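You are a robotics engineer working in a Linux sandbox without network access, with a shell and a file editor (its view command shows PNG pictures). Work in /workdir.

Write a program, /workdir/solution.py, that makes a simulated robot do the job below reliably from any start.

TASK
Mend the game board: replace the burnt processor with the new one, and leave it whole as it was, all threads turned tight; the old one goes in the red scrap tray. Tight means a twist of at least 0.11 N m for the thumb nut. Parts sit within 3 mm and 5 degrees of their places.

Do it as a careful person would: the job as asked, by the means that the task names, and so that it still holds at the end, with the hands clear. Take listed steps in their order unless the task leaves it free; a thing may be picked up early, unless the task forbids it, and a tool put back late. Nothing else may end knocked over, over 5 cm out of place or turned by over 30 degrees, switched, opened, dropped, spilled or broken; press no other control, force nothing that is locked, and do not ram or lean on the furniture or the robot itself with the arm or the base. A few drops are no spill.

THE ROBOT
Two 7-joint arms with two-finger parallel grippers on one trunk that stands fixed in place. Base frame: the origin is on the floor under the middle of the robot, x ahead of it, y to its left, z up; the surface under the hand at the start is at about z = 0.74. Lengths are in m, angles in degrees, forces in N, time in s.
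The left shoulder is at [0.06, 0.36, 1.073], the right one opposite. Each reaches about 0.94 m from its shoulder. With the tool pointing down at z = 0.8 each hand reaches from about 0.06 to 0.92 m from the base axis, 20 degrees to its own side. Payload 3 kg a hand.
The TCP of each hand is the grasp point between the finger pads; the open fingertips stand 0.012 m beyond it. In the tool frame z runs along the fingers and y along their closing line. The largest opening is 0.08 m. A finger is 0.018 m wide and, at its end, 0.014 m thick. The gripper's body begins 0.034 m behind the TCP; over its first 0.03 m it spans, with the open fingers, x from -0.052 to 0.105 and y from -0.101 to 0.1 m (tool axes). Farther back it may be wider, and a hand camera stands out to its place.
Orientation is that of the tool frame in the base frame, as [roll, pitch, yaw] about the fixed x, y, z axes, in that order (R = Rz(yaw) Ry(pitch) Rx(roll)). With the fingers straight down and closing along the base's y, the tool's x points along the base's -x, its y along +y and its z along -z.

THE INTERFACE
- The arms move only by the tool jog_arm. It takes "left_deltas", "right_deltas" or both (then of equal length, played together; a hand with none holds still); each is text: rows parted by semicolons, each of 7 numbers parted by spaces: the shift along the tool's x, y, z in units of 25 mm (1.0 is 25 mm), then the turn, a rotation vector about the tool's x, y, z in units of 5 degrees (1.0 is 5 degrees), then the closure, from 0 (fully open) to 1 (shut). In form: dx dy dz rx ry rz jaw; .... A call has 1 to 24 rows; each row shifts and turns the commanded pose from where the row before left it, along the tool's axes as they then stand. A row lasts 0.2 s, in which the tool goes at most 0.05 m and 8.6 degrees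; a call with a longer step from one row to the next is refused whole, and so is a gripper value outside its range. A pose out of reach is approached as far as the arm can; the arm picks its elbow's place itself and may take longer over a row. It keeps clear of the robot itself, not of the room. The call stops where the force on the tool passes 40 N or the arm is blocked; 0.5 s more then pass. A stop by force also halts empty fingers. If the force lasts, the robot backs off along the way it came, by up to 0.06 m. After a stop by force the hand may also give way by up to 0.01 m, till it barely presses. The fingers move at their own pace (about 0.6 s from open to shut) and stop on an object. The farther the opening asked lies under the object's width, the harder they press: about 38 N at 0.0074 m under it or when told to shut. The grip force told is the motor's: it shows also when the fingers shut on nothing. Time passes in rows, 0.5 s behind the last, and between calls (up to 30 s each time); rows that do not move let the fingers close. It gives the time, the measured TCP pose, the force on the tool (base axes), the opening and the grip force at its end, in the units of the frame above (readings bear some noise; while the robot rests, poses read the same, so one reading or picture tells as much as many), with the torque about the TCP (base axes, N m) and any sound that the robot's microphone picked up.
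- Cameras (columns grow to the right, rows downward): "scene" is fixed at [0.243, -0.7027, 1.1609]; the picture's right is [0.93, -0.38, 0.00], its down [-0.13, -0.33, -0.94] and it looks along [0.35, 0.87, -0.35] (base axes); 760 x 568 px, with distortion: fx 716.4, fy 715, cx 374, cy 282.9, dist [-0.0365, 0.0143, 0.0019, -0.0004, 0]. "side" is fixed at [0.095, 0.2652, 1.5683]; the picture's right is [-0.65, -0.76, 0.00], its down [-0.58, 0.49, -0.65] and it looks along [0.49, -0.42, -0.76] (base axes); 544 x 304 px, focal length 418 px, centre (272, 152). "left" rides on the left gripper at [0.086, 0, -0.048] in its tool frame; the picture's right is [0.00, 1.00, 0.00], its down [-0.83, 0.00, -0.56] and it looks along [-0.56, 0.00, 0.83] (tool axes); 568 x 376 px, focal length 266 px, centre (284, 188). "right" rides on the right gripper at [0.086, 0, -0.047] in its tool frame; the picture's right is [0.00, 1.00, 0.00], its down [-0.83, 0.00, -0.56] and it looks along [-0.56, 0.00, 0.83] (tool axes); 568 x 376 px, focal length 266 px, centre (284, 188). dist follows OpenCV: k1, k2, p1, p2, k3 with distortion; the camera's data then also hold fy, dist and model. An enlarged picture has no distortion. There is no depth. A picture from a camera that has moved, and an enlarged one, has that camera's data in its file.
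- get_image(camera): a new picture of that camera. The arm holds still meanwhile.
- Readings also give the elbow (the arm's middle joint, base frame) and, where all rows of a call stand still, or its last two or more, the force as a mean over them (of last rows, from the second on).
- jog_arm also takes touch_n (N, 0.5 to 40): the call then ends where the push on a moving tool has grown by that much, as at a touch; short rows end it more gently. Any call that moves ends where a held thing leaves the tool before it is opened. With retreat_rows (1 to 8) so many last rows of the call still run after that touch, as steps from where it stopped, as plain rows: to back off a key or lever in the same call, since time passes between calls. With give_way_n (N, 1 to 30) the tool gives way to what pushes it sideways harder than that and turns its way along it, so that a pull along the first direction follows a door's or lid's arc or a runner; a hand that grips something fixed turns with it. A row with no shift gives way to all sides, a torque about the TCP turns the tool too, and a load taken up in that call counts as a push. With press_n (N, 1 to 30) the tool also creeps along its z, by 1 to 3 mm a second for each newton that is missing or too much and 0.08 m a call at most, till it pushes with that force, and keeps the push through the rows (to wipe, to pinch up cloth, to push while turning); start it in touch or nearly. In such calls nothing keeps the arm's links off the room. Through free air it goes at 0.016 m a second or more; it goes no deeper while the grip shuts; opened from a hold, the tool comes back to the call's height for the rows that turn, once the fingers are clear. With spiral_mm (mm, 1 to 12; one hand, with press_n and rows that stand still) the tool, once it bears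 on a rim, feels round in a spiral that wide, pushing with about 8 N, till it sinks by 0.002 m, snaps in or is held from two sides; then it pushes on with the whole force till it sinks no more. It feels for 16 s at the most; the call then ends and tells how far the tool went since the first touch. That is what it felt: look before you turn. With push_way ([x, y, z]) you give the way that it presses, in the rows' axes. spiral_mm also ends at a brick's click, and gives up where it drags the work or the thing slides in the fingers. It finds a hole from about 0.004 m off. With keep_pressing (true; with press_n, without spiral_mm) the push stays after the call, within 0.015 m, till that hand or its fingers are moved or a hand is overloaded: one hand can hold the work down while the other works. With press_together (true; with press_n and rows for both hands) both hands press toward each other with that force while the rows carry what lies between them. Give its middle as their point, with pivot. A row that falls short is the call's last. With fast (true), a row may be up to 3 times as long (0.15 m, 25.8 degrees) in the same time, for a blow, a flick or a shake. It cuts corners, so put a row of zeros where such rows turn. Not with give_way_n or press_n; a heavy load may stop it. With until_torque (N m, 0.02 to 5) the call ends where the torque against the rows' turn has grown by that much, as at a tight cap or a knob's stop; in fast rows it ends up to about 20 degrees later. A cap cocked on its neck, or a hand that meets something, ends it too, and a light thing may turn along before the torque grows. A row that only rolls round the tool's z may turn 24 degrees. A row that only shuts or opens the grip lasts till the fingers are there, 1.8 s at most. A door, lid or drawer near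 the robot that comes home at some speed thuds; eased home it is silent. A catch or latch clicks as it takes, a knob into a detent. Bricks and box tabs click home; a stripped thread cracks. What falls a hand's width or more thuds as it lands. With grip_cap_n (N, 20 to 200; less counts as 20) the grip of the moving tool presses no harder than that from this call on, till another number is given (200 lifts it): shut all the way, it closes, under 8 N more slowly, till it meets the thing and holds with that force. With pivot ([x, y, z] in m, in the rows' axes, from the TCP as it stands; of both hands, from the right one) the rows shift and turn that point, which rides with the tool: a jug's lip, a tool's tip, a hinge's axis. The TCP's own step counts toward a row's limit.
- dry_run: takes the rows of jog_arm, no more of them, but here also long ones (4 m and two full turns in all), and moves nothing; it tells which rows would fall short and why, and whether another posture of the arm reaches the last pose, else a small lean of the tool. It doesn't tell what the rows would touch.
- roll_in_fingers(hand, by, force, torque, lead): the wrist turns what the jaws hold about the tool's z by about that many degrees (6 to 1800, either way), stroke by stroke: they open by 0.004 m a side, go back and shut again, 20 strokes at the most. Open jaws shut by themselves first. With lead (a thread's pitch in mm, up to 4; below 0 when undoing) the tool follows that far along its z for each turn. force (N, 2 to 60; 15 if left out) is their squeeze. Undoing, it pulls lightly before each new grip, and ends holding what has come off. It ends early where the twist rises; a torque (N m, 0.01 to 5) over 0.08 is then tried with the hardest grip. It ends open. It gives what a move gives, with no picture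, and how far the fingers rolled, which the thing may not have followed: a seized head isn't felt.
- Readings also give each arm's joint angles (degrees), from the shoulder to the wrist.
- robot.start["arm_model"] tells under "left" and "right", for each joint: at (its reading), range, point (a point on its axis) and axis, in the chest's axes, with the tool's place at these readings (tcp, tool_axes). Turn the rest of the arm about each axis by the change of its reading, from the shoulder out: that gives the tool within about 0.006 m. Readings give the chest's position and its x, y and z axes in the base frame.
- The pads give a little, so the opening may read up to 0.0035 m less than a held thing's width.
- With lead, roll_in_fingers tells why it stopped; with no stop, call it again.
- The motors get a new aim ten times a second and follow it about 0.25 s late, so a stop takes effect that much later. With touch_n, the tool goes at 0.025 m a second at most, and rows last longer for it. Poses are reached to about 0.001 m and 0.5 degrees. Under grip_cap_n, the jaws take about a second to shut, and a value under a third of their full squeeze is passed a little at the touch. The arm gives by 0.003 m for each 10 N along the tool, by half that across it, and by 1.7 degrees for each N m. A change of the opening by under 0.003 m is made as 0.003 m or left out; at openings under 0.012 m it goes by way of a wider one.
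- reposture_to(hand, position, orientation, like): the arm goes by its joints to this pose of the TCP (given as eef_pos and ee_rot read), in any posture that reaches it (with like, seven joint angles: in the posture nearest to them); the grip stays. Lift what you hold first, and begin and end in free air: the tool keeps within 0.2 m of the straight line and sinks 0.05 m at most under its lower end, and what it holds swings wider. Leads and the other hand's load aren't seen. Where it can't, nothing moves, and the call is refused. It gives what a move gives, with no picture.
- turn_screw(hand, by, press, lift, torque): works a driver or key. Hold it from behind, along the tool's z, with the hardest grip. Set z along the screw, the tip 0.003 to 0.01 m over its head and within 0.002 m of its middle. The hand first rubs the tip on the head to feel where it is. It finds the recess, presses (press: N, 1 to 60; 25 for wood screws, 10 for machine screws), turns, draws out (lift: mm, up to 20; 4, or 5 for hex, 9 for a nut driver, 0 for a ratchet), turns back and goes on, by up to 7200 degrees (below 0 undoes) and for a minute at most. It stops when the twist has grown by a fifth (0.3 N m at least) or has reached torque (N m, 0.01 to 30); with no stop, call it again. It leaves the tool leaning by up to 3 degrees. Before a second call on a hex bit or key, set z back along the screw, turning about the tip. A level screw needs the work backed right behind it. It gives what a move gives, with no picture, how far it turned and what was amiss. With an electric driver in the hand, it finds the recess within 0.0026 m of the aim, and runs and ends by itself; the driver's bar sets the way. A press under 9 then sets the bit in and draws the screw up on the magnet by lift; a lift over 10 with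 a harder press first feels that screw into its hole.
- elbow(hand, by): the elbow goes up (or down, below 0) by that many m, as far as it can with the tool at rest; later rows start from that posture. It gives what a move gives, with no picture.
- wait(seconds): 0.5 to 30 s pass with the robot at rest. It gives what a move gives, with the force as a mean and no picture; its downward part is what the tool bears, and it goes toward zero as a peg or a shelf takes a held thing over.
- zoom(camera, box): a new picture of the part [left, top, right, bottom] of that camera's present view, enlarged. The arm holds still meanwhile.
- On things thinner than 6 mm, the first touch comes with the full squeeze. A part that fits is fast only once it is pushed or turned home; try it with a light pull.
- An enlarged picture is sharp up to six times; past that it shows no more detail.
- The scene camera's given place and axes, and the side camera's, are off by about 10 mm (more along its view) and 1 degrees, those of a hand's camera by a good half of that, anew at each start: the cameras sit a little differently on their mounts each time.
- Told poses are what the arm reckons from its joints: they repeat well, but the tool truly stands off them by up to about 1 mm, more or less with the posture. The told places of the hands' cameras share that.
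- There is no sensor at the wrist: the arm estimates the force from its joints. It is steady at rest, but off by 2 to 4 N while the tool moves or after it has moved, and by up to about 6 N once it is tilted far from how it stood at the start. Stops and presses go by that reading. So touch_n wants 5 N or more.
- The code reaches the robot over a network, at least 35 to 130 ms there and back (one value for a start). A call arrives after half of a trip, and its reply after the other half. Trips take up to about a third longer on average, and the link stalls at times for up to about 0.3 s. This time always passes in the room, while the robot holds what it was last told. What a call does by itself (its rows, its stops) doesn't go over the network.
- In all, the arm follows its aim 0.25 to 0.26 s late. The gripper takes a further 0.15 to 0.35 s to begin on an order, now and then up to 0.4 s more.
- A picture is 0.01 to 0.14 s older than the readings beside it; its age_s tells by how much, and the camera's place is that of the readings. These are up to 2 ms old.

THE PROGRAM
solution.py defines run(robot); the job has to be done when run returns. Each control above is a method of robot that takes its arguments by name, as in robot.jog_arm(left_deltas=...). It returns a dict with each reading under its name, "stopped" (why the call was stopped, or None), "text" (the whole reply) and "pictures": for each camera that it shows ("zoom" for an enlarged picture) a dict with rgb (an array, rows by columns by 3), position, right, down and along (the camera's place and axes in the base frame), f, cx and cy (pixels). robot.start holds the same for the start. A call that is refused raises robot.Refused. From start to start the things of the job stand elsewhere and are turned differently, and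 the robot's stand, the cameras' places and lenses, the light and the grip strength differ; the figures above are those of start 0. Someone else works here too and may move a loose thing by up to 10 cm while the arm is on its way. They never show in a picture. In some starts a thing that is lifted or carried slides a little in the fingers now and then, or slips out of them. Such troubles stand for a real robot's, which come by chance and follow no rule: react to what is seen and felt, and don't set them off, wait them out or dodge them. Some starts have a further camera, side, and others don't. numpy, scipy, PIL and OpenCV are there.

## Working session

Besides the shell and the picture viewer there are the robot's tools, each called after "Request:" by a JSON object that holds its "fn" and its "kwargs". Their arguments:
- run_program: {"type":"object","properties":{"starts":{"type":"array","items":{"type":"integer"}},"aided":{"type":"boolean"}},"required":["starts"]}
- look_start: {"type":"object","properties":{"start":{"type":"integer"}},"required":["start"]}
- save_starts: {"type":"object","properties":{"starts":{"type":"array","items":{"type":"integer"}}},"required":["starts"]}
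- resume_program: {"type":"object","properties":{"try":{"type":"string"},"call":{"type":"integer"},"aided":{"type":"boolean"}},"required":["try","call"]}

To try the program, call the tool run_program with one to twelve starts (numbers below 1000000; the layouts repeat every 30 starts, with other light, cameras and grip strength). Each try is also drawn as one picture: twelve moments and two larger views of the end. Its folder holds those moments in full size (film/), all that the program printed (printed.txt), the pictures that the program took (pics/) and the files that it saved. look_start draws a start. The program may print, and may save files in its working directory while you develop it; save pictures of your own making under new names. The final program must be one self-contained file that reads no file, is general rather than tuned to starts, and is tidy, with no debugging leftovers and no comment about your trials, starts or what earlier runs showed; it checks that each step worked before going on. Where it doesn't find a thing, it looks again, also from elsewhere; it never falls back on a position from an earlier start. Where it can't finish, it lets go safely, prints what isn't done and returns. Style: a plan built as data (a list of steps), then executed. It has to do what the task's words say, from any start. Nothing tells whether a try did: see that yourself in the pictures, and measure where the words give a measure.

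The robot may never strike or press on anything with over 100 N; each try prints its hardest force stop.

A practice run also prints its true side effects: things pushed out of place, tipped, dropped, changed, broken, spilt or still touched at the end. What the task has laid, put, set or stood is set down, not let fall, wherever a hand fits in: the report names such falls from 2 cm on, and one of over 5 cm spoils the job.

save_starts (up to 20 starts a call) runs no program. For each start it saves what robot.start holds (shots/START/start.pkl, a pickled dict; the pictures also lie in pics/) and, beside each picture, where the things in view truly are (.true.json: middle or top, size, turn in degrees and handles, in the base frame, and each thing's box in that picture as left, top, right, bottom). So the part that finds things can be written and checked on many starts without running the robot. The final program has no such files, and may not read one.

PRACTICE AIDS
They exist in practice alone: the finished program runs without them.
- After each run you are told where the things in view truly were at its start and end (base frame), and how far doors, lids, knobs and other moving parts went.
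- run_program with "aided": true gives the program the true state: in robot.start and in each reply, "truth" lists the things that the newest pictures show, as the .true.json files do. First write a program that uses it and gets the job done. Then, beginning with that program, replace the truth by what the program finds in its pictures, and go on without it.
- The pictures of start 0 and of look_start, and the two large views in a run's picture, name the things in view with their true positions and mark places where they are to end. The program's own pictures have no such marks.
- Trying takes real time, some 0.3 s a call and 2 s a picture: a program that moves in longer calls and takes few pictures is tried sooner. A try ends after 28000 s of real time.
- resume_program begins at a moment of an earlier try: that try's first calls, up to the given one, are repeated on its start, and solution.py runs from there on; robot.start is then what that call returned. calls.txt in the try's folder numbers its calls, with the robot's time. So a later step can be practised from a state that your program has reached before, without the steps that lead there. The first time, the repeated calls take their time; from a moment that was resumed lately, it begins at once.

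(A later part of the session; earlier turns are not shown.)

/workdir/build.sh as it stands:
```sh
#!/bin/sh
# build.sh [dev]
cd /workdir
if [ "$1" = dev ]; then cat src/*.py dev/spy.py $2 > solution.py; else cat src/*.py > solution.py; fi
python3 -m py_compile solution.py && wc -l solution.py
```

```bash
cd /workdir; cat src/40_bench.py
```

```text
# --------------------------------------------------------------------------
# The bench: where everything is
# --------------------------------------------------------------------------

def honeycomb(pitch, radius):
    """Points of a hexagonal grid round the origin, the nearest first."""
    grid = [pitch * np.array([i + j / 2, j * 0.866]) for i, j in itertools.product(range(-4, 5), repeat=2)]
    return sorted((point for point in grid if math.hypot(*point) < radius), key=lambda point: math.hypot(*point))


def cube(centre, half):
    return centre + half * np.array(list(itertools.product((-1, 1), (-1, 1), (-0.5, 0.5))))


TILES = honeycomb(0.05, 0.105)
VANTAGES = [(np.zeros(2), wrist) for wrist in (30, -90, -170)] + [(shift, 30) for shift in honeycomb(0.19, 0.2)[1:]]


class Bench:
    def __init__(self, robot):
        self.robot = robot
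        self.arms = [Arm(robot, "left"), Arm(robot, "right")]
        self.active = None
        self.parts = make_parts()
        self.board = None
        self.trays = {}
        self.mat = None         # its hue
        self.free = None        # places on it, and the room round each

    # ---- the arms

    @property
    def time(self):
        return max(arm.time for arm in self.arms)

    def rest(self, arm):
        """Put the hand beyond the reach of the other one."""
        arm.travel(pose_at(0.58, 0.52 * arm.sign, 1.0))

    def use(self, arm):
        """Make that arm the working one, with the other out of its way."""
        if arm is not self.active:
            for other in self.arms:
                if other is not arm and self.active in (None, other):
                    self.rest(other)
            self.active = arm
        return arm

    def arm_for(self, *poses):
        return min(self.arms, key=lambda arm: max(arm.distance(pose) for pose in poses))

    def ready(self, arm):
        self.use(arm)
        if not arm.calibrated:
            self.calibrate(arm)
        return arm

    def calibrate(self, arm):
        """Learn how the camera sits on the hand from four views round the board."""
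        self.see_board(arm)
        views, poses = [], []
        for wrist, height in ((65, 0.15), (-20, 0.19), (-105, 0.15), (-185, 0.19), (-145, 0.16), (-60, 0.16), (20, 0.16)):
            place = arm.within_reach(raised(self.board @ pose_at(y=-0.015), height))
            arm.travel(arm.with_wrist(place, wrist))
            view = arm.look()
            pose = self.spot_board(view, self.board[:2, 3], 0.03)
            if pose is not None:
                views.append(view)
                poses.append(pose)
            if len(views) == 4:
                break
        else:
            raise Trouble("lost sight of the board")
        shares = [agreement(BOARD, pose, [view]) for view, pose in zip(views, poses)]
        terms = np.vstack([np.c_[np.eye(3)[:, :2], -view.pose[:3, :3]] for view in views])
        seen = np.concatenate([pose[:3, 3] - (0, 0, TABLE_Z) for pose in poses])
        x, y, *shift = np.linalg.lstsq(terms, seen, rcond=None)[0]
        for view in views:
            view.mount = arm.mount @ pose_at(*shift)
        spans = (3, 2, 1.5, 1.2, 1, 0.7, 0.5, 0.5)
        board, _ = fit(BOARD, pose_at(x, y, TABLE_Z, yaw_of(poses[1])), views, LEVEL, spans, calibrate=True)
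        if any(agreement(BOARD, board, [view]) < 0.65 * share for view, share in zip(views, shares)):
            raise Trouble("the views of the board disagree")
        self.board, arm.mount, arm.calibrated = board, views[0].mount, True

    # ---- the board, the trays and the mat

    def survey(self, arms):
        """Views of the whole bench from high up, one after another."""
        for x, y in ((0.38, 0.14), (0.54, 0.28), (0.54, 0.0), (0.40, 0.40)):
            for arm in arms:
                self.use(arm).travel(pose_at(x, y * arm.sign, 1.04))
                yield arm.look()

    def spot_board(self, view, centre, radius):
        """The board's pose as the view shows it, or None.  A camera not yet calibrated leaves its height open."""
        if self.active.calibrated:
            free, feet = slack(20, 0.7, 0.15, 20), [TABLE_Z]
        else:
            free, feet = slack(20, 20, 1, 20), TABLE_Z + np.linspace(-0.02, 0.02, 5)
        found = [pair for foot in feet for pair in find(BOARD, view, centre, radius, foot, free)]
        pose, share = max(found, key=lambda pair: pair[1], default=(None, 0))
        return fit(BOARD, pose, [view], free, (0.7, 0.5))[0] if share > 0.33 else None

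    def track_board(self, view, centre, radius):
        """Note where this view shows the board.  Tells whether it does."""
        pose = self.spot_board(view, centre, radius)
        if pose is not None:
            height = pose[2, 3] if self.active.calibrated else TABLE_Z
            self.board = at_height(upright(pose), np.clip(height, TABLE_Z - MM, TABLE_Z + MM))
        return pose is not None

    def find_board(self):
        views = self.survey([self.active] if self.active else self.arms)
        if not any(self.track_board(view, view.pose[:2, 3] + (0.25, 0), 0.36) for view in views):
            raise Trouble("the board is nowhere to be seen")

    def see_board(self, arm):
        """Look at the board from right above it, and return that view."""
        for _ in range(4):
            place = arm.within_reach(raised(self.board, 0.135))
            arm.travel(place if arm.can_face(place) else arm.with_wrist(place, 70))
            view, before = arm.look(), self.board
            if not self.track_board(view, before[:2, 3], 0.13):
                self.find_board()
            elif apart(before, self.board) < 0.015:
                return view
        raise Trouble("the board can't be made out")

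    def spot_tray(self, view, kind, centre, radius):
        for score, pose in search_level(TRAY, view.reds(), centre, radius, TABLE_Z, count=8):
            if score > 0.45 and tray_kind(view, pose) == kind:
                self.trays[kind] = pose_at(*pose[:3, 3], wrapped(yaw_of(pose), 90))
                return True
        return False

    def tray(self, kind):
        """Where that tray stands; it is looked for if that isn't known."""
        if kind in self.trays:
            return self.trays[kind]
        for arm in self.arms if kind == "scrap" else self.arms[::-1]:
            for view in self.survey([arm]):
                if self.spot_tray(view, kind, view.pose[:2, 3] + (0.25, 0), 0.4):
                    return self.trays[kind]
        raise Trouble("the %s tray is nowhere to be seen" % kind)

    def map_mat(self):
        """Find bare places on the mat, before and beside the board, that both arms reach."""
        arm = self.ready(self.arm_for(self.board))
        cell, centre, bare = 5 * MM, self.board[:2, 3] - (0.1, 0), False
        for side in (0, 0.14, -0.14):
            arm.travel(arm.within_reach(pose_at(max(0.34, centre[0] - 0.12), centre[1] + side, 1.0)))
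            seen, self.mat = bare_mat(arm.look(), centre, 0.32, cell, self.mat)
            bare = bare | seen
            room = cv2.distanceTransform(np.pad(bare, 1).astype(np.uint8), cv2.DIST_L2, 5)[1:-1:2, 1:-1:2] * cell
            spots, room = centre + (2 * np.argwhere(room > 0.04) - len(bare) // 2) * cell, room[room > 0.04]
            good = (np.linalg.norm(spots - self.board[:2, 3], axis=1) > 0.16) & (spots[:, 0] < self.board[0, 3] + 0.02)
            for other in self.arms:
                good &= np.linalg.norm(spots - other.shoulder, axis=1) < 0.72
            self.free = spots[good], room[good]
            if good.sum() > 350:
                return
        if good.sum() < 60:
            raise Trouble("there is no room on the mat")

    def others(self, part):
        """The other parts whose place is known, each with its pose."""
        return [(other, self.board @ other.seat if other.place == "seat" else other.pose)
                for other in self.parts.values() if other is not part and (other.place == "seat" or other.pose is not None)]

    def standing(self, part):
        """Boxes round all that is known to stand on the bench, but for this part."""
        things = [self.board @ BOARD_BOXES] + [pose @ other.box for other, pose in self.others(part)]
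        things += [tray @ TRAY_BOXES for tray in self.trays.values()]
        return np.concatenate(things + ([self.trays["spares"] @ PAD_BOX] if "spares" in self.trays else []))

    def leaflet_foot(self, pose):
        """The nearest that the leaflet behind the board can stand, given that something lies at that pose."""
        return pose_at(max(self.board[0, 3] + 0.11, pose[0, 3] + 0.04), self.board[1, 3], TABLE_Z)

    def free_spot(self, part, wanted):
        """A place on the bare mat near the board, with the wanted room round it if that can be had."""
        spots, room = self.free
        posts = np.array([pose_at(*spot, TABLE_Z) for spot in spots]) @ boxes((1, 1, 0, 80, 0, 0))
        room = np.minimum(room, gaps(posts, self.standing(part)).min(1))
        from_stack = np.linalg.norm(spots - self.board[:2, 3], axis=1)
        cost = from_stack - 3 * np.minimum(room, wanted) + 30 * (np.maximum(0, 0.052 - room) + np.maximum(0, 0.16 - from_stack))
        return pose_at(*spots[cost.argmin()], TABLE_Z, yaw_of(self.board))

    # ---- parts that stand where they were put

    def locate(self, arm, part):
        """See where the part is now."""
        if part.place == "seat":
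            found = self.see_seated(arm, part)
        else:
            found = part.place in FLOORS and self.see_standing(arm, part)
        if not found:
            self.trace(arm, part)

    def see_seated(self, arm, part):
        view = self.see_board(arm)
        part.pose = seat = self.board @ part.seat
        if part.shape is NUT:
            close = arm.zoom(view, apply(raised(seat, 2 * MM), NUT.points))
            pose, share = max((fit(NUT, raised(seat, rise * MM), [close], slack(0.05, 5, 0.1, 0.1), (1.5, 1, 0.7, 0.5))
                               for rise in (0, 2, 4)), key=lambda found: found[1])
            part.pose = at_height(seat, pose[2, 3])
            return share > 0.5 and pose[2, 3] > seat[2, 3] - 1.5 * MM
        pose = self.examine(arm, view, part, seat, slack(1.5, 1, 1, 2))
        if pose is None or not part.sits(pose, self.board):
            return False
        part.pose = at_height(upright(pose), seat[2, 3])
        return True

    def see_standing(self, arm, part):
        foot, back = FLOORS[part.place], 0.0
        for _ in range(4):
            arm.travel(arm.within_reach(pose_at(part.pose[0, 3] - back, part.pose[1, 3], foot + 0.105)))
            pose = self.spot(arm, arm.look(), part, foot)
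            if pose is None and back:
                break
            if pose is None:
                back = 0.1
                continue
            right_below, part.pose, back = not back and apart(pose, part.pose) < 0.03, pose, 0.0
            if right_below:
                return True
        return False

    def spot(self, arm, view, part, foot):
        """Search the view for the part, standing upright at that height."""
        found = [pose for pose, share in find(part.shape, view, part.pose[:2, 3], 0.13, foot)
                 if share > 0.25 and all(apart(pose, other) > 0.015 for _, other in self.others(part))]
        for pose in found[:2]:
            pose = self.examine(arm, view, part, pose, slack(20, 0.7, 0.3, 20))
            if pose is not None and abs(pose[2, 3] - foot) < 2.5 * MM:
                return turned_like(part.shape, upright(pose), part.pose)
        return None

    def examine(self, arm, view, part, pose, free):
        """Fit the part closely in an enlarged picture.  Returns its pose, or None if it isn't there."""
        close = arm.zoom(view, apply(pose, part.shape.points))
        pose, share = fit(part.shape, pose, [close], free, (2, 1.4, 1, 0.7, 0.5, 0.4))
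        return pose if share > 0.55 and right_colour(part, close, pose) else None

    # ---- parts that may lie anywhere, any way up

    def trace(self, arm, part):
        """Search round the part's last place for it."""
        part.place = "loose"
        self.see_board(arm)
        known = [other.shape.middle(pose) for other, pose in self.others(part)]

        def possible(pose):
            middle = part.shape.middle(pose)
            return middle[2] > TABLE_Z - 8 * MM and all(math.dist(middle, other) > 8 * MM for other in known)

        for lead in self.leads(arm, part, possible):
            pose = self.inspect(arm, part, lead)
            if pose is not None and possible(pose):
                part.pose = turned_like(part.shape, pose, part.pose)
                part.place = "seat" if part.sits(pose, self.board) else "loose"
                return
            known.append(part.shape.middle(lead))
        raise Trouble("the %s is nowhere to be seen" % part.name)

    def look_for(self, arm, part, place):
        """A view from that place, or from as near to it as the hand can turn in front of the leaflet."""
        farthest = self.leaflet_foot(part.pose)[0, 3] + (place[2, 3] - TABLE_Z) / 2 - 0.105
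        arm.travel(pose_at(x=min(0.0, farthest - place[0, 3])) @ place)
        return arm.look()

    def leads(self, arm, part, possible):
        """Poses in which something like the part shows, from one vantage after another."""
        shape = part.shape
        for shift, wrist in VANTAGES:
            centre = part.pose[:2, 3] + shift
            place = arm.with_wrist(pose_at(*centre, 0.95), wrist) @ pose_at(x=-0.04)
            if not 0.25 < place[0, 3] < self.leaflet_foot(part.pose)[0, 3] + 0.05:
                continue
            view, found = self.look_for(arm, part, arm.within_reach(place)), [(0.0, None)]
            for tile in centre + TILES:
                middle = np.r_[tile, TABLE_Z + 0.02]
                if not view.shows(view.project(middle)[0]) or bare_mat(view, tile, 0.04, 3 * MM, self.mat)[0].mean() > 0.99:
                    continue
                sight = middle - view.pose[:3, 3]
                centres = [middle + sight * rise / sight[2] for rise in (-0.01, 0.012, 0.034, 0.056)]
                centres = centres[:2] + [high for high in centres[2:] if math.dist(high[:2], self.board[:2, 3]) < 0.07]
                close = arm.zoom(view, cube(middle, 0.03 + shape.radius))
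                found += [(support, pose) for support, pose in guesses(shape, close, centres, 0.032, 30)
                          if possible(pose) and right_colour(part, close, pose)][:1]
                if found[-1][0] > 0.5:
                    break
            for support, pose in sorted(found, key=lambda guess: -guess[0])[:2]:
                if support > 0.12 and possible(pose):
                    yield pose

    def inspect(self, arm, part, lead):
        """Look at a lead from three sides.  Returns the part's pose, or None if it isn't the part."""
        shape, middle = part.shape, part.shape.middle(lead)
        views, poses = [], [lead]
        for wrist in (60, -60, -180):
            place = arm.with_wrist(arm.within_reach(pose_at(*middle[:2], max(0.85, middle[2] + 0.095))), wrist)
            views.append(arm.zoom(self.look_for(arm, part, place), cube(middle, shape.radius + 0.012)))
            poses += [pose for _, pose in guesses(shape, views[-1], [middle], 0.012 + 0.2 * shape.radius, 12)[:3]]
        _, pose = agreed(shape, poses, views)
        alike = np.mean([likeness(shape, pose, view) for view in views]) > 0.37
        return pose if alike and sum(right_colour(part, view, pose) for view in views) > 1 else None
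```

```bash
cd /workdir; cat src/45_job.py src/50_plan.py; cat dev/spy.py; cat dev/inject.py; cat dev/inject2.py
```

```text
# --------------------------------------------------------------------------
# The job
# --------------------------------------------------------------------------

STROKE = 11 * ROLL_ROW
TIGHT_NM = 0.15
MEETING = np.array([0.45, 0.0, 0.98])   # where one hand passes a part to the other


class Job(Bench):
    def bring(self, name, place):
        """Get a part to its seat, the mat or the scrap tray, and see that it is there."""
        part = self.parts[name]
        if part.place == "spares" and part.pose is None:
            part.pose = self.tray("spares")
        for _ in range(8):
            arm = self.ready(self.arm_to_bring(part, place))
            self.locate(arm, part)
            if part.place == place:
                return part.tried.clear()
            if part.shape is NUT and part.place == "seat":
                self.unscrew(arm, part)
            else:
                self.pick(arm, part, place)
            if not self.suits(arm, part, part.hold, place):
                upside_down = part.shape is not NUT and tilt_of(part.hold) > 177
                self.park(self.turn_over(arm, part) if upside_down else arm, part)
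                continue
            part.tried.clear()
            if place == "scrap":
                return self.throw_out(arm, part)
            self.mount(arm, part)
        raise Trouble("the %s doesn't get there" % name)

    def goal(self, part, place):
        return self.tray("scrap") if place == "scrap" else self.board @ part.seat

    def arm_to_bring(self, part, place):
        start = self.board @ part.seat if part.place == "seat" else part.pose
        arm = self.arm_for(start) if place == "mat" else self.arm_for(start, self.goal(part, place))
        if part.place == place and self.active.distance(start) < REACH:
            return self.active
        return arm if arm.distance(start) < REACH else self.arm_for(start)

    def suits(self, arm, part, hold, place):
        """Whether this arm can bring the part there with this hold, without laying it down in between."""
        goal = self.goal(part, place)
        if place == "mat" or arm.distance(goal) > REACH and arm is not self.arm_for(goal):
            return False
        return place == "scrap" or (part.held_plainly(hold)
                                    and (part.shape is NUT or arm.can_face(goal @ np.linalg.inv(hold))))

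    # ---- taking

    def choose(self, arm, part, options):
        """The best of the (cost, hand pose, opening) options, with the room round the hand counted in."""
        standing = np.concatenate([self.standing(part), BENCH_BOX, self.leaflet_foot(options[0][1]) @ LEAFLET_BOX])
        queue = [(option[0], False, number) for number, option in enumerate(options)]
        heapq.heapify(queue)
        while queue:
            cost, counted, number = heapq.heappop(queue)
            _, hand, opening = options[number]
            if counted and arm.reaches(hand):
                return hand, opening
            if not counted:
                way = [hand, hand @ pose_at(z=0.015), hand @ pose_at(z=0.03), raised(hand, 0.015), raised(hand, 0.04)]
                moving = np.concatenate([pose @ hand_boxes(part.width, opening) for pose in way])
                heapq.heappush(queue, (cost + crowding(moving, standing), True, number))
        raise Trouble("the hand can't get at the %s" % part.name)

    def plan_grasp(self, arm, part, place):
        if part.place == "seat":
            grasp = at_height(part.pose, TABLE_Z + part.seat[2, 3] + part.grip + part.nudge)
            return grasp if arm.can_face(grasp) else grasp @ pose_at(yaw=180), part.opening
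        options = []
        for cost, hand, opening in part.grasps():
            hold = between(hand, part.pose)
            cost += tilt_of(hand) / 60 + abs(arm.wrist_for(hand) - 20) / 1000
            cost += 0 if self.suits(arm, part, hold, place) else 1 + part.effort(hold)
            cost += sum(3 * math.exp(-np.linalg.norm(twist_of(between(hand, tried)) / slack(6, 6, 30, 30)))
                        for tried in part.tried)
            options.append((cost, hand, opening))
        return self.choose(arm, part, options)

    def pick(self, arm, part, place):
        """Grip a part that is free, and lift it clear."""
        if arm.distance(part.pose) > REACH + 0.02 and arm is not self.arm_for(part.pose):
            raise Trouble("the %s is out of this arm's reach" % part.name)
        grasp, opening = self.plan_grasp(arm, part, place)
        part.tried.append(grasp)
        way, near = grasp[:3, 2], grasp @ pose_at(z=0.03)
        arm.jaw = 1 - opening / 0.08
        arm.travel(arm.over(near))
        depth = way @ grasp[:3, 3]
        if tilt_of(grasp) < 1 or not arm.feel((near[2, 3], 5 * MM)):
            arm.feel((depth + 4 * MM, 5 * MM), (depth, 2 * MM), way=way)
        if way @ arm.pose[:3, 3] > depth + 2.5 * MM:
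            raise Trouble("the hand can't get down to the %s" % part.name)
        arm.settle(grasp)
        arm.shut()
        if not arm.holds(part):
            part.nudge = np.clip(part.nudge + math.copysign(0.7 * MM, arm.width - part.width), -1.5 * MM, 1.5 * MM)
            raise Trouble("the grip missed the %s" % part.name)
        self.lift(arm, part, pose_at(*between(arm.pose, grasp)[:3, 3] * (1, 0, 1)) @ between(grasp, part.pose))

    def lift(self, arm, part, hold):
        start, came_from = arm.pose[2, 3], part.place
        arm.take_load(part, hold)
        if came_from not in FLOORS and arm.feel((start + 6 * MM, 2 * MM), (arm.over(arm.aim)[2, 3], 5 * MM), touch=9):
            arm.feel((start, 2 * MM))
            on_stud = part.shape is NUT and apart(arm.pose @ hold, self.board @ part.seat) < 3 * MM
            arm.unload("seat" if on_stud else "loose")
            raise Trouble("the %s doesn't come free" % part.name)
        arm.rise()

    def turn_over(self, giver, part):
        """Pass a part that is held upside down to the other hand, which takes it from the other side."""
        taker = next(arm for arm in self.arms if arm is not giver)
        self.active, taker.jaw = None, 1 - (part.opening + 6 * MM) / 0.08
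        facing = {}
        for arm, yaw in ((giver, -90 * giver.sign), (taker, 0)):
            arm.travel(pose_at(*MEETING + (0, 0.2 * arm.sign, 0), yaw))
            facing[arm] = pose_of(MEETING, (-math.pi / 2 * arm.sign, 0, 0)) @ pose_at(yaw=yaw)
        giver.move(facing[giver] @ pose_at(z=0.03))
        grasp = facing[taker].copy()
        grasp[:3, 3] = part.shape.middle(giver.pose @ part.hold) + grasp[:3, 2] * (part.grip - part.shape.height / 2)
        taker.move(grasp @ pose_at(z=0.06))
        depth = grasp[:3, 2] @ grasp[:3, 3]
        if taker.feel((depth, 4 * MM), way=grasp[:3, 2]):
            raise Trouble("the hands can't meet round the %s" % part.name)
        taker.settle(grasp)
        taker.shut()
        if not taker.holds(part):
            raise Trouble("the grip missed the %s" % part.name)
        giver.unload("loose")
        taker.take_load(part, pose_at(0, 0, -part.grip, 90 * round(yaw_of(between(taker.pose, part.pose)) / 90)))
        giver.open(part.opening + 6 * MM)
        return self.use(taker)

    # ---- putting

    def release(self, arm, part, place):
        arm.unload(place)
        arm.open(part.opening)
        arm.rise()

    def set_down(self, arm, part, spot, place, lean=0.0):
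        """Lower the part in the hand until it stands on the spot, and let go."""
        options = []
        for turn in range(-180, 180, 30):
            hand = spot @ pose_at(yaw=turn - yaw_of(part.hold)) @ pitched(lean)
            options.append((abs(turn) / 180, at_height(hand, FLOORS[place] + arm.hang(hand)), part.opening))
        hand, _ = self.choose(arm, part, options)
        arm.travel(raised(hand, 0.02))
        arm.feel((hand[2, 3] + 8 * MM, 4 * MM), (hand[2, 3], 2 * MM))
        self.release(arm, part, place if tilt_of(arm.pose @ part.hold) < 8 else "loose")

    def park(self, arm, part):
        lean, _ = part.way_down(part.hold)
        lean = lean if abs(lean) > 3 else 0.0
        self.set_down(arm, part, self.free_spot(part, 0.12 if abs(lean) > 10 else 0.07), "mat", lean)

    def see_scrap_tray(self, arm):
        for _ in range(3):
            tray = self.trays["scrap"]
            arm.travel(arm.within_reach(pose_at(*tray[:2, 3], CLEAR_Z + 0.02)))
            if not self.spot_tray(arm.look(), "scrap", tray[:2, 3], 0.13):
                del self.trays["scrap"]
                break
            if apart(tray, self.trays["scrap"]) < 10 * MM:
                return self.trays["scrap"]
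        raise Trouble("the scrap tray isn't where it was seen")

    def throw_out(self, arm, part):
        self.set_down(arm, part, self.see_scrap_tray(arm), "scrap")
        self.locate(arm, part)
        part.place = "loose"
        x, y, z = apply(np.linalg.inv(self.see_scrap_tray(arm)), part.shape.middle(part.pose))
        if max(abs(x), abs(y)) > 0.04 or z > 0.025:
            raise Trouble("the %s isn't in the scrap tray" % part.name)
        part.place = "scrap"

    def check_hold(self, arm, view, part):
        """Measure how the part sits in the fingers."""
        expected = arm.pose @ part.hold
        close = arm.zoom(view, apply(expected, part.shape.points))
        pose, share = fit(part.shape, expected, [close], slack(0.6, 0.4, 0.4, 1), (1.2, 0.8, 0.5, 0.4))
        for x, z in ((0, 0), (-3, 0), (3, 0), (0, -3), (-3, -3), (3, -3), (0, -6)):
            start = arm.pose @ pose_at(x * MM, 0, z * MM) @ part.hold
            slid, better = fit(part.shape, start, [close], slack(4, 4, 8, 2), (4, 3, 2, 1.4, 1, 0.7, 0.5, 0.4))
            if better > share + 0.15:
                pose, share = slid, better - 0.14
        hold = between(arm.pose, pose)
        if share < 0.45 or tilt_of(hold) > 3 or part.shape is NUT and math.hypot(*hold[:2, 3]) > 1.7 * MM:
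            raise Trouble("the %s has shifted in the fingers" % part.name)
        part.hold = pose_at(*hold[:3, 3], 0 if part.shape is NUT else yaw_of(hold))

    def line_up(self, arm, part):
        """Bring the part in the hand just over its place.  Returns the hand's pose for it seated."""
        for attempt in range(5):
            before = self.board @ part.seat
            hover = at_height(before, STUD_TOP + 5 * MM) @ np.linalg.inv(part.hold)
            if part.shape is NUT:
                hover = arm.with_wrist(hover, 30)
            if apart(arm.pose, hover) < 0.01:
                arm.move(hover, arm.swing(hover))
            else:
                arm.travel(hover)
            view = arm.look()
            if not self.track_board(view, self.board[:2, 3], 0.13) and attempt < 2:
                self.see_board(arm)
            elif apart(before, self.board @ part.seat) < 4 * MM:
                self.check_hold(arm, view, part)
                seat = self.board @ part.seat
                if part.shape is NUT:
                    seat = pose_at(*seat[:3, 3], yaw_of(arm.aim))
                return seat @ np.linalg.inv(part.hold)
        raise Trouble("the board can't be made out")

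    def insert(self, arm, part, entry, depth):
        """Lower the part onto its place, which begins entry above the seat, until it is depth above it."""
        for attempt in range(3):
            goal = self.line_up(arm, part)
            seated = goal[2, 3]
            arm.settle(raised(goal, entry + 2.5 * MM))
            arm.feel((seated + max(depth, entry - 4 * MM), 1.2 * MM), (seated + depth + 3 * MM, 4 * MM),
                     (seated + depth - 1.5 * MM, 1.5 * MM))
            if arm.pose[2, 3] > seated + depth + 1.5 * MM and attempt:
                arm.play([arm.row()] * 3, press_n=8, spiral_mm=3)
            if arm.pose[2, 3] < seated + depth + 1.5 * MM:
                return
            arm.feel((STUD_TOP + 5 * MM - part.hold[2, 3], 3 * MM), touch=12)
        raise Trouble("the %s doesn't go into its place" % part.name)

    def mount(self, arm, part):
        entry = 4.5 * MM if part.shape is PROCESSOR else STUD_TOP - TABLE_Z - part.seat[2, 3]
        self.insert(arm, part, entry, THREAD if part.shape is NUT else 0.0)
        if part.shape is not NUT:
            return self.release(arm, part, "seat")
        arm.unload("seat")
        room = arm.wrist_for(arm.aim) - WRIST[0] if arm.sign > 0 else WRIST[1] - arm.wrist_for(arm.aim)
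        self.stroke(arm, part, -min(room, STROKE), back=0)

    # ---- threads

    def rise_of(self, nut):
        """How far a nut stood above its seat when it was last seen on its stud."""
        if nut.place != "seat":
            raise Trouble("the %s isn't on its thread" % nut.name)
        return between(self.board @ nut.seat, nut.pose)[2, 3]

    def straddle(self, arm, nut, rise, way):
        """Put the open fingers round a nut, the wrist wound up for strokes that way (1 undoes)."""
        place = raised(self.board @ nut.seat, nut.grip + max(0.0, rise))
        place = arm.with_wrist(place, 72 if way * arm.sign < 0 else 72 - STROKE)
        arm.jaw = 1 - nut.opening / 0.08
        arm.travel(raised(place, 0.02))
        if arm.feel((place[2, 3], 4 * MM)) and arm.pose[2, 3] > place[2, 3] + 2 * MM:
            raise Trouble("the hand can't get down to the %s" % nut.name)
        arm.settle(place)

    def stroke(self, arm, nut, degrees, back=None):
        """Grip, turn, let go and turn back."""
        wide = 1 - nut.opening / 0.08
        rows = [arm.row(jaw=1.0), *arm.roll_rows(degrees, jaw=1.0), arm.row(jaw=wide)]
        if arm.play(rows + arm.roll_rows(-degrees if back is None else back, jaw=wide), grip_cap_n=GRIP_N):
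            raise Trouble("the hand was stopped while turning the %s" % nut.name)

    def unscrew(self, arm, nut):
        """Turn the nut off its stud and lift it clear."""
        for _ in range(5):
            rise = self.rise_of(nut)
            strokes = min(4, round((THREAD - 0.4 * MM - rise) / PITCH * 360 / STROKE))
            self.straddle(arm, nut, rise, 1)
            if strokes < 2:
                break
            for _ in range(strokes):
                self.stroke(arm, nut, STROKE)
            self.locate(arm, nut)
        else:
            raise Trouble("the %s doesn't turn" % nut.name)
        reply = self.robot.roll_in_fingers(hand=arm.side, by=-900, lead=-PITCH / MM, force=20)
        arm.read(reply)
        arm.aim, arm.jaw, nut.place = arm.pose, 1 - nut.opening / 0.08, "loose"
        if "come off" not in reply["text"]:
            raise Trouble("the %s doesn't come off" % nut.name)
        arm.shut()
        self.lift(arm, nut, pose_at(z=-nut.grip))

    def screw_on(self, name):
        """Set a nut on its stud and turn it until it is tight."""
        nut, before = self.parts[name], math.inf
        self.bring(name, "seat")
        for _ in range(6):
            arm, rise = self.active, self.rise_of(nut)
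            turning = 0.5 * MM < rise < before - 0.3 * MM
            if not turning and rise > 2 * MM:
                break
            self.straddle(arm, nut, rise - MM, -1)
            if turning:
                for _ in range(min(4, math.ceil(rise / PITCH * 360 / STROKE))):
                    self.stroke(arm, nut, -STROKE)
            elif self.twist_home(arm, nut):
                return
            before = rise
            self.locate(arm, nut)
        nut.place = "loose"
        raise Trouble("the %s doesn't come tight" % name)

    def twist_home(self, arm, nut):
        """Turn the nut slowly until it has twice in a row resisted with more than the twist needed."""
        start, resisted = arm.aim, 0
        for _ in range(5):
            arm.shut()
            stopped = arm.play(arm.roll_rows(-160, 8), until_torque=TIGHT_NM)
            resisted = resisted + 1 if stopped and "torque" in stopped else 0
            arm.open(nut.opening)
            if resisted == 2:
                return True
            arm.move(start, arm.swing(start))
        return False

    # ---- leaving off

    def withdraw(self):
        for arm in self.arms:
            if arm.load:
                arm.feel((TABLE_Z, 4 * MM))
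                self.release(arm, arm.load, "loose")
            self.rest(arm)

    def recover(self):
        """Get to a safe state: the hands up, and nothing in them."""
        for arm in sorted(self.arms, key=lambda arm: arm.load is not None):
            if arm.load is None and arm.jaw == 1:
                arm.open(min(0.08, arm.width + 0.012))
            arm.feel((arm.over(arm.pose)[2, 3], 4 * MM), touch=15)
            if arm.load:
                self.park(self.use(arm), arm.load)


# --------------------------------------------------------------------------
# The plan
# --------------------------------------------------------------------------

PLAN = [
    ("find the board", Job.find_board),
    ("find room on the mat", Job.map_mat),
    ("take off the first nut", Job.bring, "first nut", "mat"),
    ("take off the second nut", Job.bring, "second nut", "mat"),
    ("take off the fan guard", Job.bring, "fan guard", "mat"),
    ("take off the fan", Job.bring, "fan", "mat"),
    ("take off the heat sink", Job.bring, "heat sink", "mat"),
    ("put the burnt processor in the scrap tray", Job.bring, "burnt processor", "scrap"),
    ("put in the new processor", Job.bring, "new processor", "seat"),
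    ("put on the heat sink", Job.bring, "heat sink", "seat"),
    ("put on the fan", Job.bring, "fan", "seat"),
    ("put on the fan guard", Job.bring, "fan guard", "seat"),
    ("screw the first nut tight", Job.screw_on, "first nut"),
    ("screw the second nut tight", Job.screw_on, "second nut"),
    ("make sure that the first nut is still tight", Job.screw_on, "first nut"),
    ("take the hands away", Job.withdraw),
]
ATTEMPTS = 10
PATIENCE = 1200     # seconds after which a step is not begun again


def attempt(job, action, *arguments):
    """Run one action.  Tells whether it worked."""
    try:
        action(job, *arguments)
        return True
    except Exception as trouble:
        print("  trouble:", trouble)
        return False


def carry_out(job, action, *arguments):
    """Try a step until it works, going back to a safe state after each failure."""
    began = job.time
    for _ in range(ATTEMPTS):
        if attempt(job, action, *arguments):
            return True
        if not any(attempt(job, Job.recover) for _ in range(3)) or job.time > began + PATIENCE:
            break
    return False


def run(robot):
    job = Job(robot)
    for number, (_, action, *arguments) in enumerate(PLAN):
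        if not carry_out(job, action, *arguments):
            attempt(job, Job.withdraw)
            print("Not done:", "; ".join(step[0] for step in PLAN[number:]))
            return
    print("The board is mended.")


# ======================= development logging (not part of the final program)
import pickle as _pk, time as _tm, traceback as _tb
_L = open("log.txt", "w")
_S = dict(t=0.0, n=0, truth=None, views=[], depth=0)
def _log(*a):
    print("%6.1f %4d " % (_S["t"], _S["n"]) + "  " * _S["depth"] + " ".join(str(x) for x in a), file=_L, flush=True)
def _p(pose):
    if pose is None: return "None"
    return "(%.1f %.1f %.1f y%.1f t%.1f)" % (*(pose[:3, 3] * 1e3), yaw_of(pose), tilt_of(pose))
def _fmt(x):
    if isinstance(x, np.ndarray) and x.shape == (4, 4): return _p(x)
    if isinstance(x, Part): return "<%s %s>" % (x.name, x.place)
    if isinstance(x, Arm): return x.side
    if isinstance(x, View): return "view%d" % x.number
    if isinstance(x, Shape): return [k for k, v in globals().items() if v is x][0]
    if isinstance(x, (float, np.floating)): return "%.4f" % x
    if isinstance(x, (list, tuple)): return "[" + " ".join(_fmt(v) for v in x[:3]) + "]"
    if isinstance(x, np.ndarray): return np.array2string(x, precision=3, suppress_small=True, threshold=8).replace("\n", "")
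    return str(x)
class _Robot:
    def __init__(s, robot):
        s.robot, s.start, s.Refused = robot, robot.start, robot.Refused
        s.truth(robot.start)
    def truth(s, r):
        tr = r.get("truth")
        if not tr: return
        _S["truth"] = tr
        things = tr["things"] if isinstance(tr, dict) else tr
        seen = _S.setdefault("seen", {})
        k = {}
        for t in things:
            if "centre" not in t or "yaw" not in t: continue
            k[t["name"]] = k.get(t["name"], 0) + 1
            key = t["name"] + str(k[t["name"]])
            val = "%s yaw %.0f tilt %s" % ([round(v * 1e3) for v in t["centre"]], t["yaw"] + 90, t.get("tilt"))
            if seen.get(key) != val:
                seen[key] = val; _log("      TRUTH", key, val)
    def __getattr__(s, name):
        def call(**kw):
            _S["n"] += 1
            r = getattr(s.robot, name)(**kw)
            _S["t"] = r.get("time", _S["t"])
            side = "left" if "left_deltas" in kw or kw.get("hand") == "left" else "right"
            if name in ("get_image", "zoom"):
                s.truth(r)
            elif name == "dry_run":
                _log("  . dry", r["text"][:150])
            else:
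                rows = kw.get(side + "_deltas", "")
                opts = {k: v for k, v in kw.items() if not k.endswith("deltas")}
                _log("  . %s %s n%d %s -> %s w%.1f g%.0f F%s M%.2f j7 %.0f %s" % (name[:4], side[0], rows.count(";") + 1, opts or "",
                     np.round(np.array(r[side + "_eef_pos"]) * 1e3, 1).tolist(), r[side + "_width"] * 1e3, r[side + "_grasp_force"],
                     np.round(r[side + "_ft_force"], 1).tolist(), r[side + "_moment"][2], r[side + "_joint angles"][6], "STOP " + r["stopped"] if r["stopped"] else ""))
                extra = [l for l in r["text"].split("\n") if l and not l.startswith(("left_", "right_", "time", "chest"))]
                if extra and (name != "jog_arm" or "sound" in r["text"].lower() or "reach" in r["text"] or "press_n" in kw or "heard" in r["text"]): _log("    text:", " | ".join(extra)[:400])
            return r
        return call
_vi = View.__init__
def _view_init(self, picture, tcp, offset, mount):
    _vi(self, picture, tcp, offset, mount)
    self.number = _S["n"]
    _S["views"].append(dict(n=_S["n"], told=self.told, mount=mount, f=self.f, centre=self.centre, truth=_S["truth"], tcp=np.array(tcp)))
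View.__init__ = _view_init
def _wrap(owner, name, quiet=False):
    f = getattr(owner, name) if owner else globals()[name]
    def g(*a, **k):
        args = " ".join(_fmt(x) for x in (a[1:] if owner else a))
        if not quiet: _log(name, args)
        _S["depth"] += 1; t0 = _tm.process_time()
        try:
            r = f(*a, **k)
        except Exception as e:
            _S["depth"] -= 1; _log("!!", name, type(e).__name__, e); raise
        _S["depth"] -= 1
        if quiet: _log(name, args[:90], "=>", _fmt(r), "cpu%.1f" % (_tm.process_time() - t0))
        elif r is not None: _log(name, "=>", _fmt(r))
        if name == "check_hold": _log("hold", _p(a[-1].hold), twist_of(a[-1].hold)[3:].round(3))
        if name == "locate": _log("located", _fmt(a[2]), _p(a[2].pose))
        if name in ("pick", "turn_over"): _log("hold", _p(a[2].hold))
        if name == "map_mat": _log("free", len(a[0].free[0]))
        if name == "track_board": _log("board", _p(a[0].board))
        if name == "calibrate": _log("board", _p(a[0].board), "mount", (twist_of(a[1].mount) * ([1e3] * 3 + [57.3] * 3)).round(2))
        if name == "settle": _log("settled", ((a[0].pose - a[1])[:3, 3] * 1e3).round(2), "yaw %.2f tilt %.2f" % (wrapped(yaw_of(a[0].pose) - yaw_of(a[1])), tilt_of(a[0].pose)))
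        return r
    if owner: setattr(owner, name, g)
    else: globals()[name] = g
    return f, g
_swap = {}
for _c in (Bench, Job):
  for _n, _f in list(vars(_c).items()):
    if callable(_f) and not _n.startswith("_") and _n not in ("survey", "use", "arm_for", "ready", "leads", "others", "standing", "goal", "suits", "tray", "arm_to_bring"):
        _a, _b = _wrap(_c, _n, _n in ("choose", "rise_of", "free_spot")); _swap[_a] = _b
PLAN = [(s[0], _swap.get(s[1], s[1]), *s[2:]) for s in PLAN]
for _n in ("settle", "feel"): _wrap(Arm, _n)
for _n in ("find", "tray_kind", "guesses", "agreed"): _wrap(None, _n, True)
_fit = fit
def fit(shape, pose, views, *a, **k):
    r = _fit(shape, pose, views, *a, **k)
    import sys
    if sys._getframe(1).f_code.co_name not in ("find", "<listcomp>", "evidence", "guesses", "agreed"):
        _log("fit", _fmt(shape), _fmt(views), _p(pose), "=>", _p(r[0]), "%.2f" % r[1])
    return r
_run = run
def run(robot):
    try:
        _run(_Robot(robot))
        print("sim time %.0f, calls %d" % (_S["t"], _S["n"]))
    except Exception:
        _log(_tb.format_exc()); print(_tb.format_exc()[-600:])
    finally:
        _pk.dump(_S["views"], open("views.pkl", "wb"))


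# ======================= development only: let go of the load now and then, to practise recovery
import random as _rnd
_R = _rnd.Random()
_play = Arm.play
_I = dict(left=3, seeded=False)
def _dropping(self, rows, **options):
    import sys
    if not _I["seeded"]:
        _I["seeded"] = True
        _R.seed(SALT + int(np.asarray(self.robot.start["pictures"]["scene"]["rgb"], np.int64).sum()))
    caller = sys._getframe(1).f_code.co_name
    if self.load and _I["left"] and caller in ("move", "feel") and len(rows) > 2 and _R.random() < CHANCE.get(self.load.shape, 0):
        _I["left"] -= 1
        cut = _R.randrange(1, len(rows))
        stopped = _play(self, rows[:cut], **options)
        if stopped: return stopped
        _log("INJECT drop of", self.load.name, _p(self.pose))
        print("  (let go of the %s at t=%.0f)" % (self.load.name, _S["t"]))
        load, self.load = self.load, None
        _play(self, [self.row(jaw=1 - (load.width + 0.006) / 0.08)])
        self.load = load
        return _play(self, [self.row(jaw=1.0)])
    return _play(self, rows, **options)
Arm.play = _dropping
SALT = 1
CHANCE = {NUT: 0.05, GUARD: 0.07, FAN: 0.07, SINK: 0.07, PROCESSOR: 0.06}


# ======================= development only: let go of parts near the stack, to practise recovery
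import random as _rnd
_R = _rnd.Random()
_left = {"first nut": 2, "second nut": 2, "fan guard": 1, "fan": 1, "heat sink": 1, "burnt processor": 1}
_set_down = Job.set_down
SALT = 2
def _dropping(self, arm, part, spot, place, lean=0.0):
    if "seeded" not in _S:
        _S["seeded"] = True
        _R.seed(SALT + int(np.asarray(self.robot.start["pictures"]["scene"]["rgb"], np.int64).sum()))
    if _left.get(part.name) and tilt_of(part.hold) < 3:
        _left[part.name] -= 1
        r, a = _R.uniform(0.012, 0.075), _R.uniform(100, 260)
        arm.travel(arm.over(pose_at(self.board[0, 3] + r * math.cos(math.radians(a)), self.board[1, 3] + r * math.sin(math.radians(a)), 0.8, yaw_of(arm.aim))))
        _log("INJECT drop of", part.name, _p(arm.pose))
        arm.load = None
        arm.open(part.width + 0.006)
        arm.load = part
        arm.shut()
    return _set_down(self, arm, part, spot, place, lean)
Job.set_down = _dropping
PLAN = PLAN[:8]
class _Stop(Exception): pass
_look = Arm.look
def _watch(self):
    if _S["t"] > 1900: raise _Stop("watchdog")
    return _look(self)
Arm.look = _watch
_attempt = attempt
def attempt(job, action, *arguments):
    try:
        action(job, *arguments)
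        return True
    except (Trouble, job.robot.Refused) as trouble:
        if "slipped" not in str(trouble): print("  %.0f" % _S["t"], trouble)
        return False
```

```bash
cd /workdir; rm -rf dev/src_023; cp -r src dev/src_023; ./build.sh dev; df -h /workdir | tail -1; du -sh runs
```

```text
1797 solution.py
/dev/vda        252G  5.4G   76G   7% /
3.8G	runs
```

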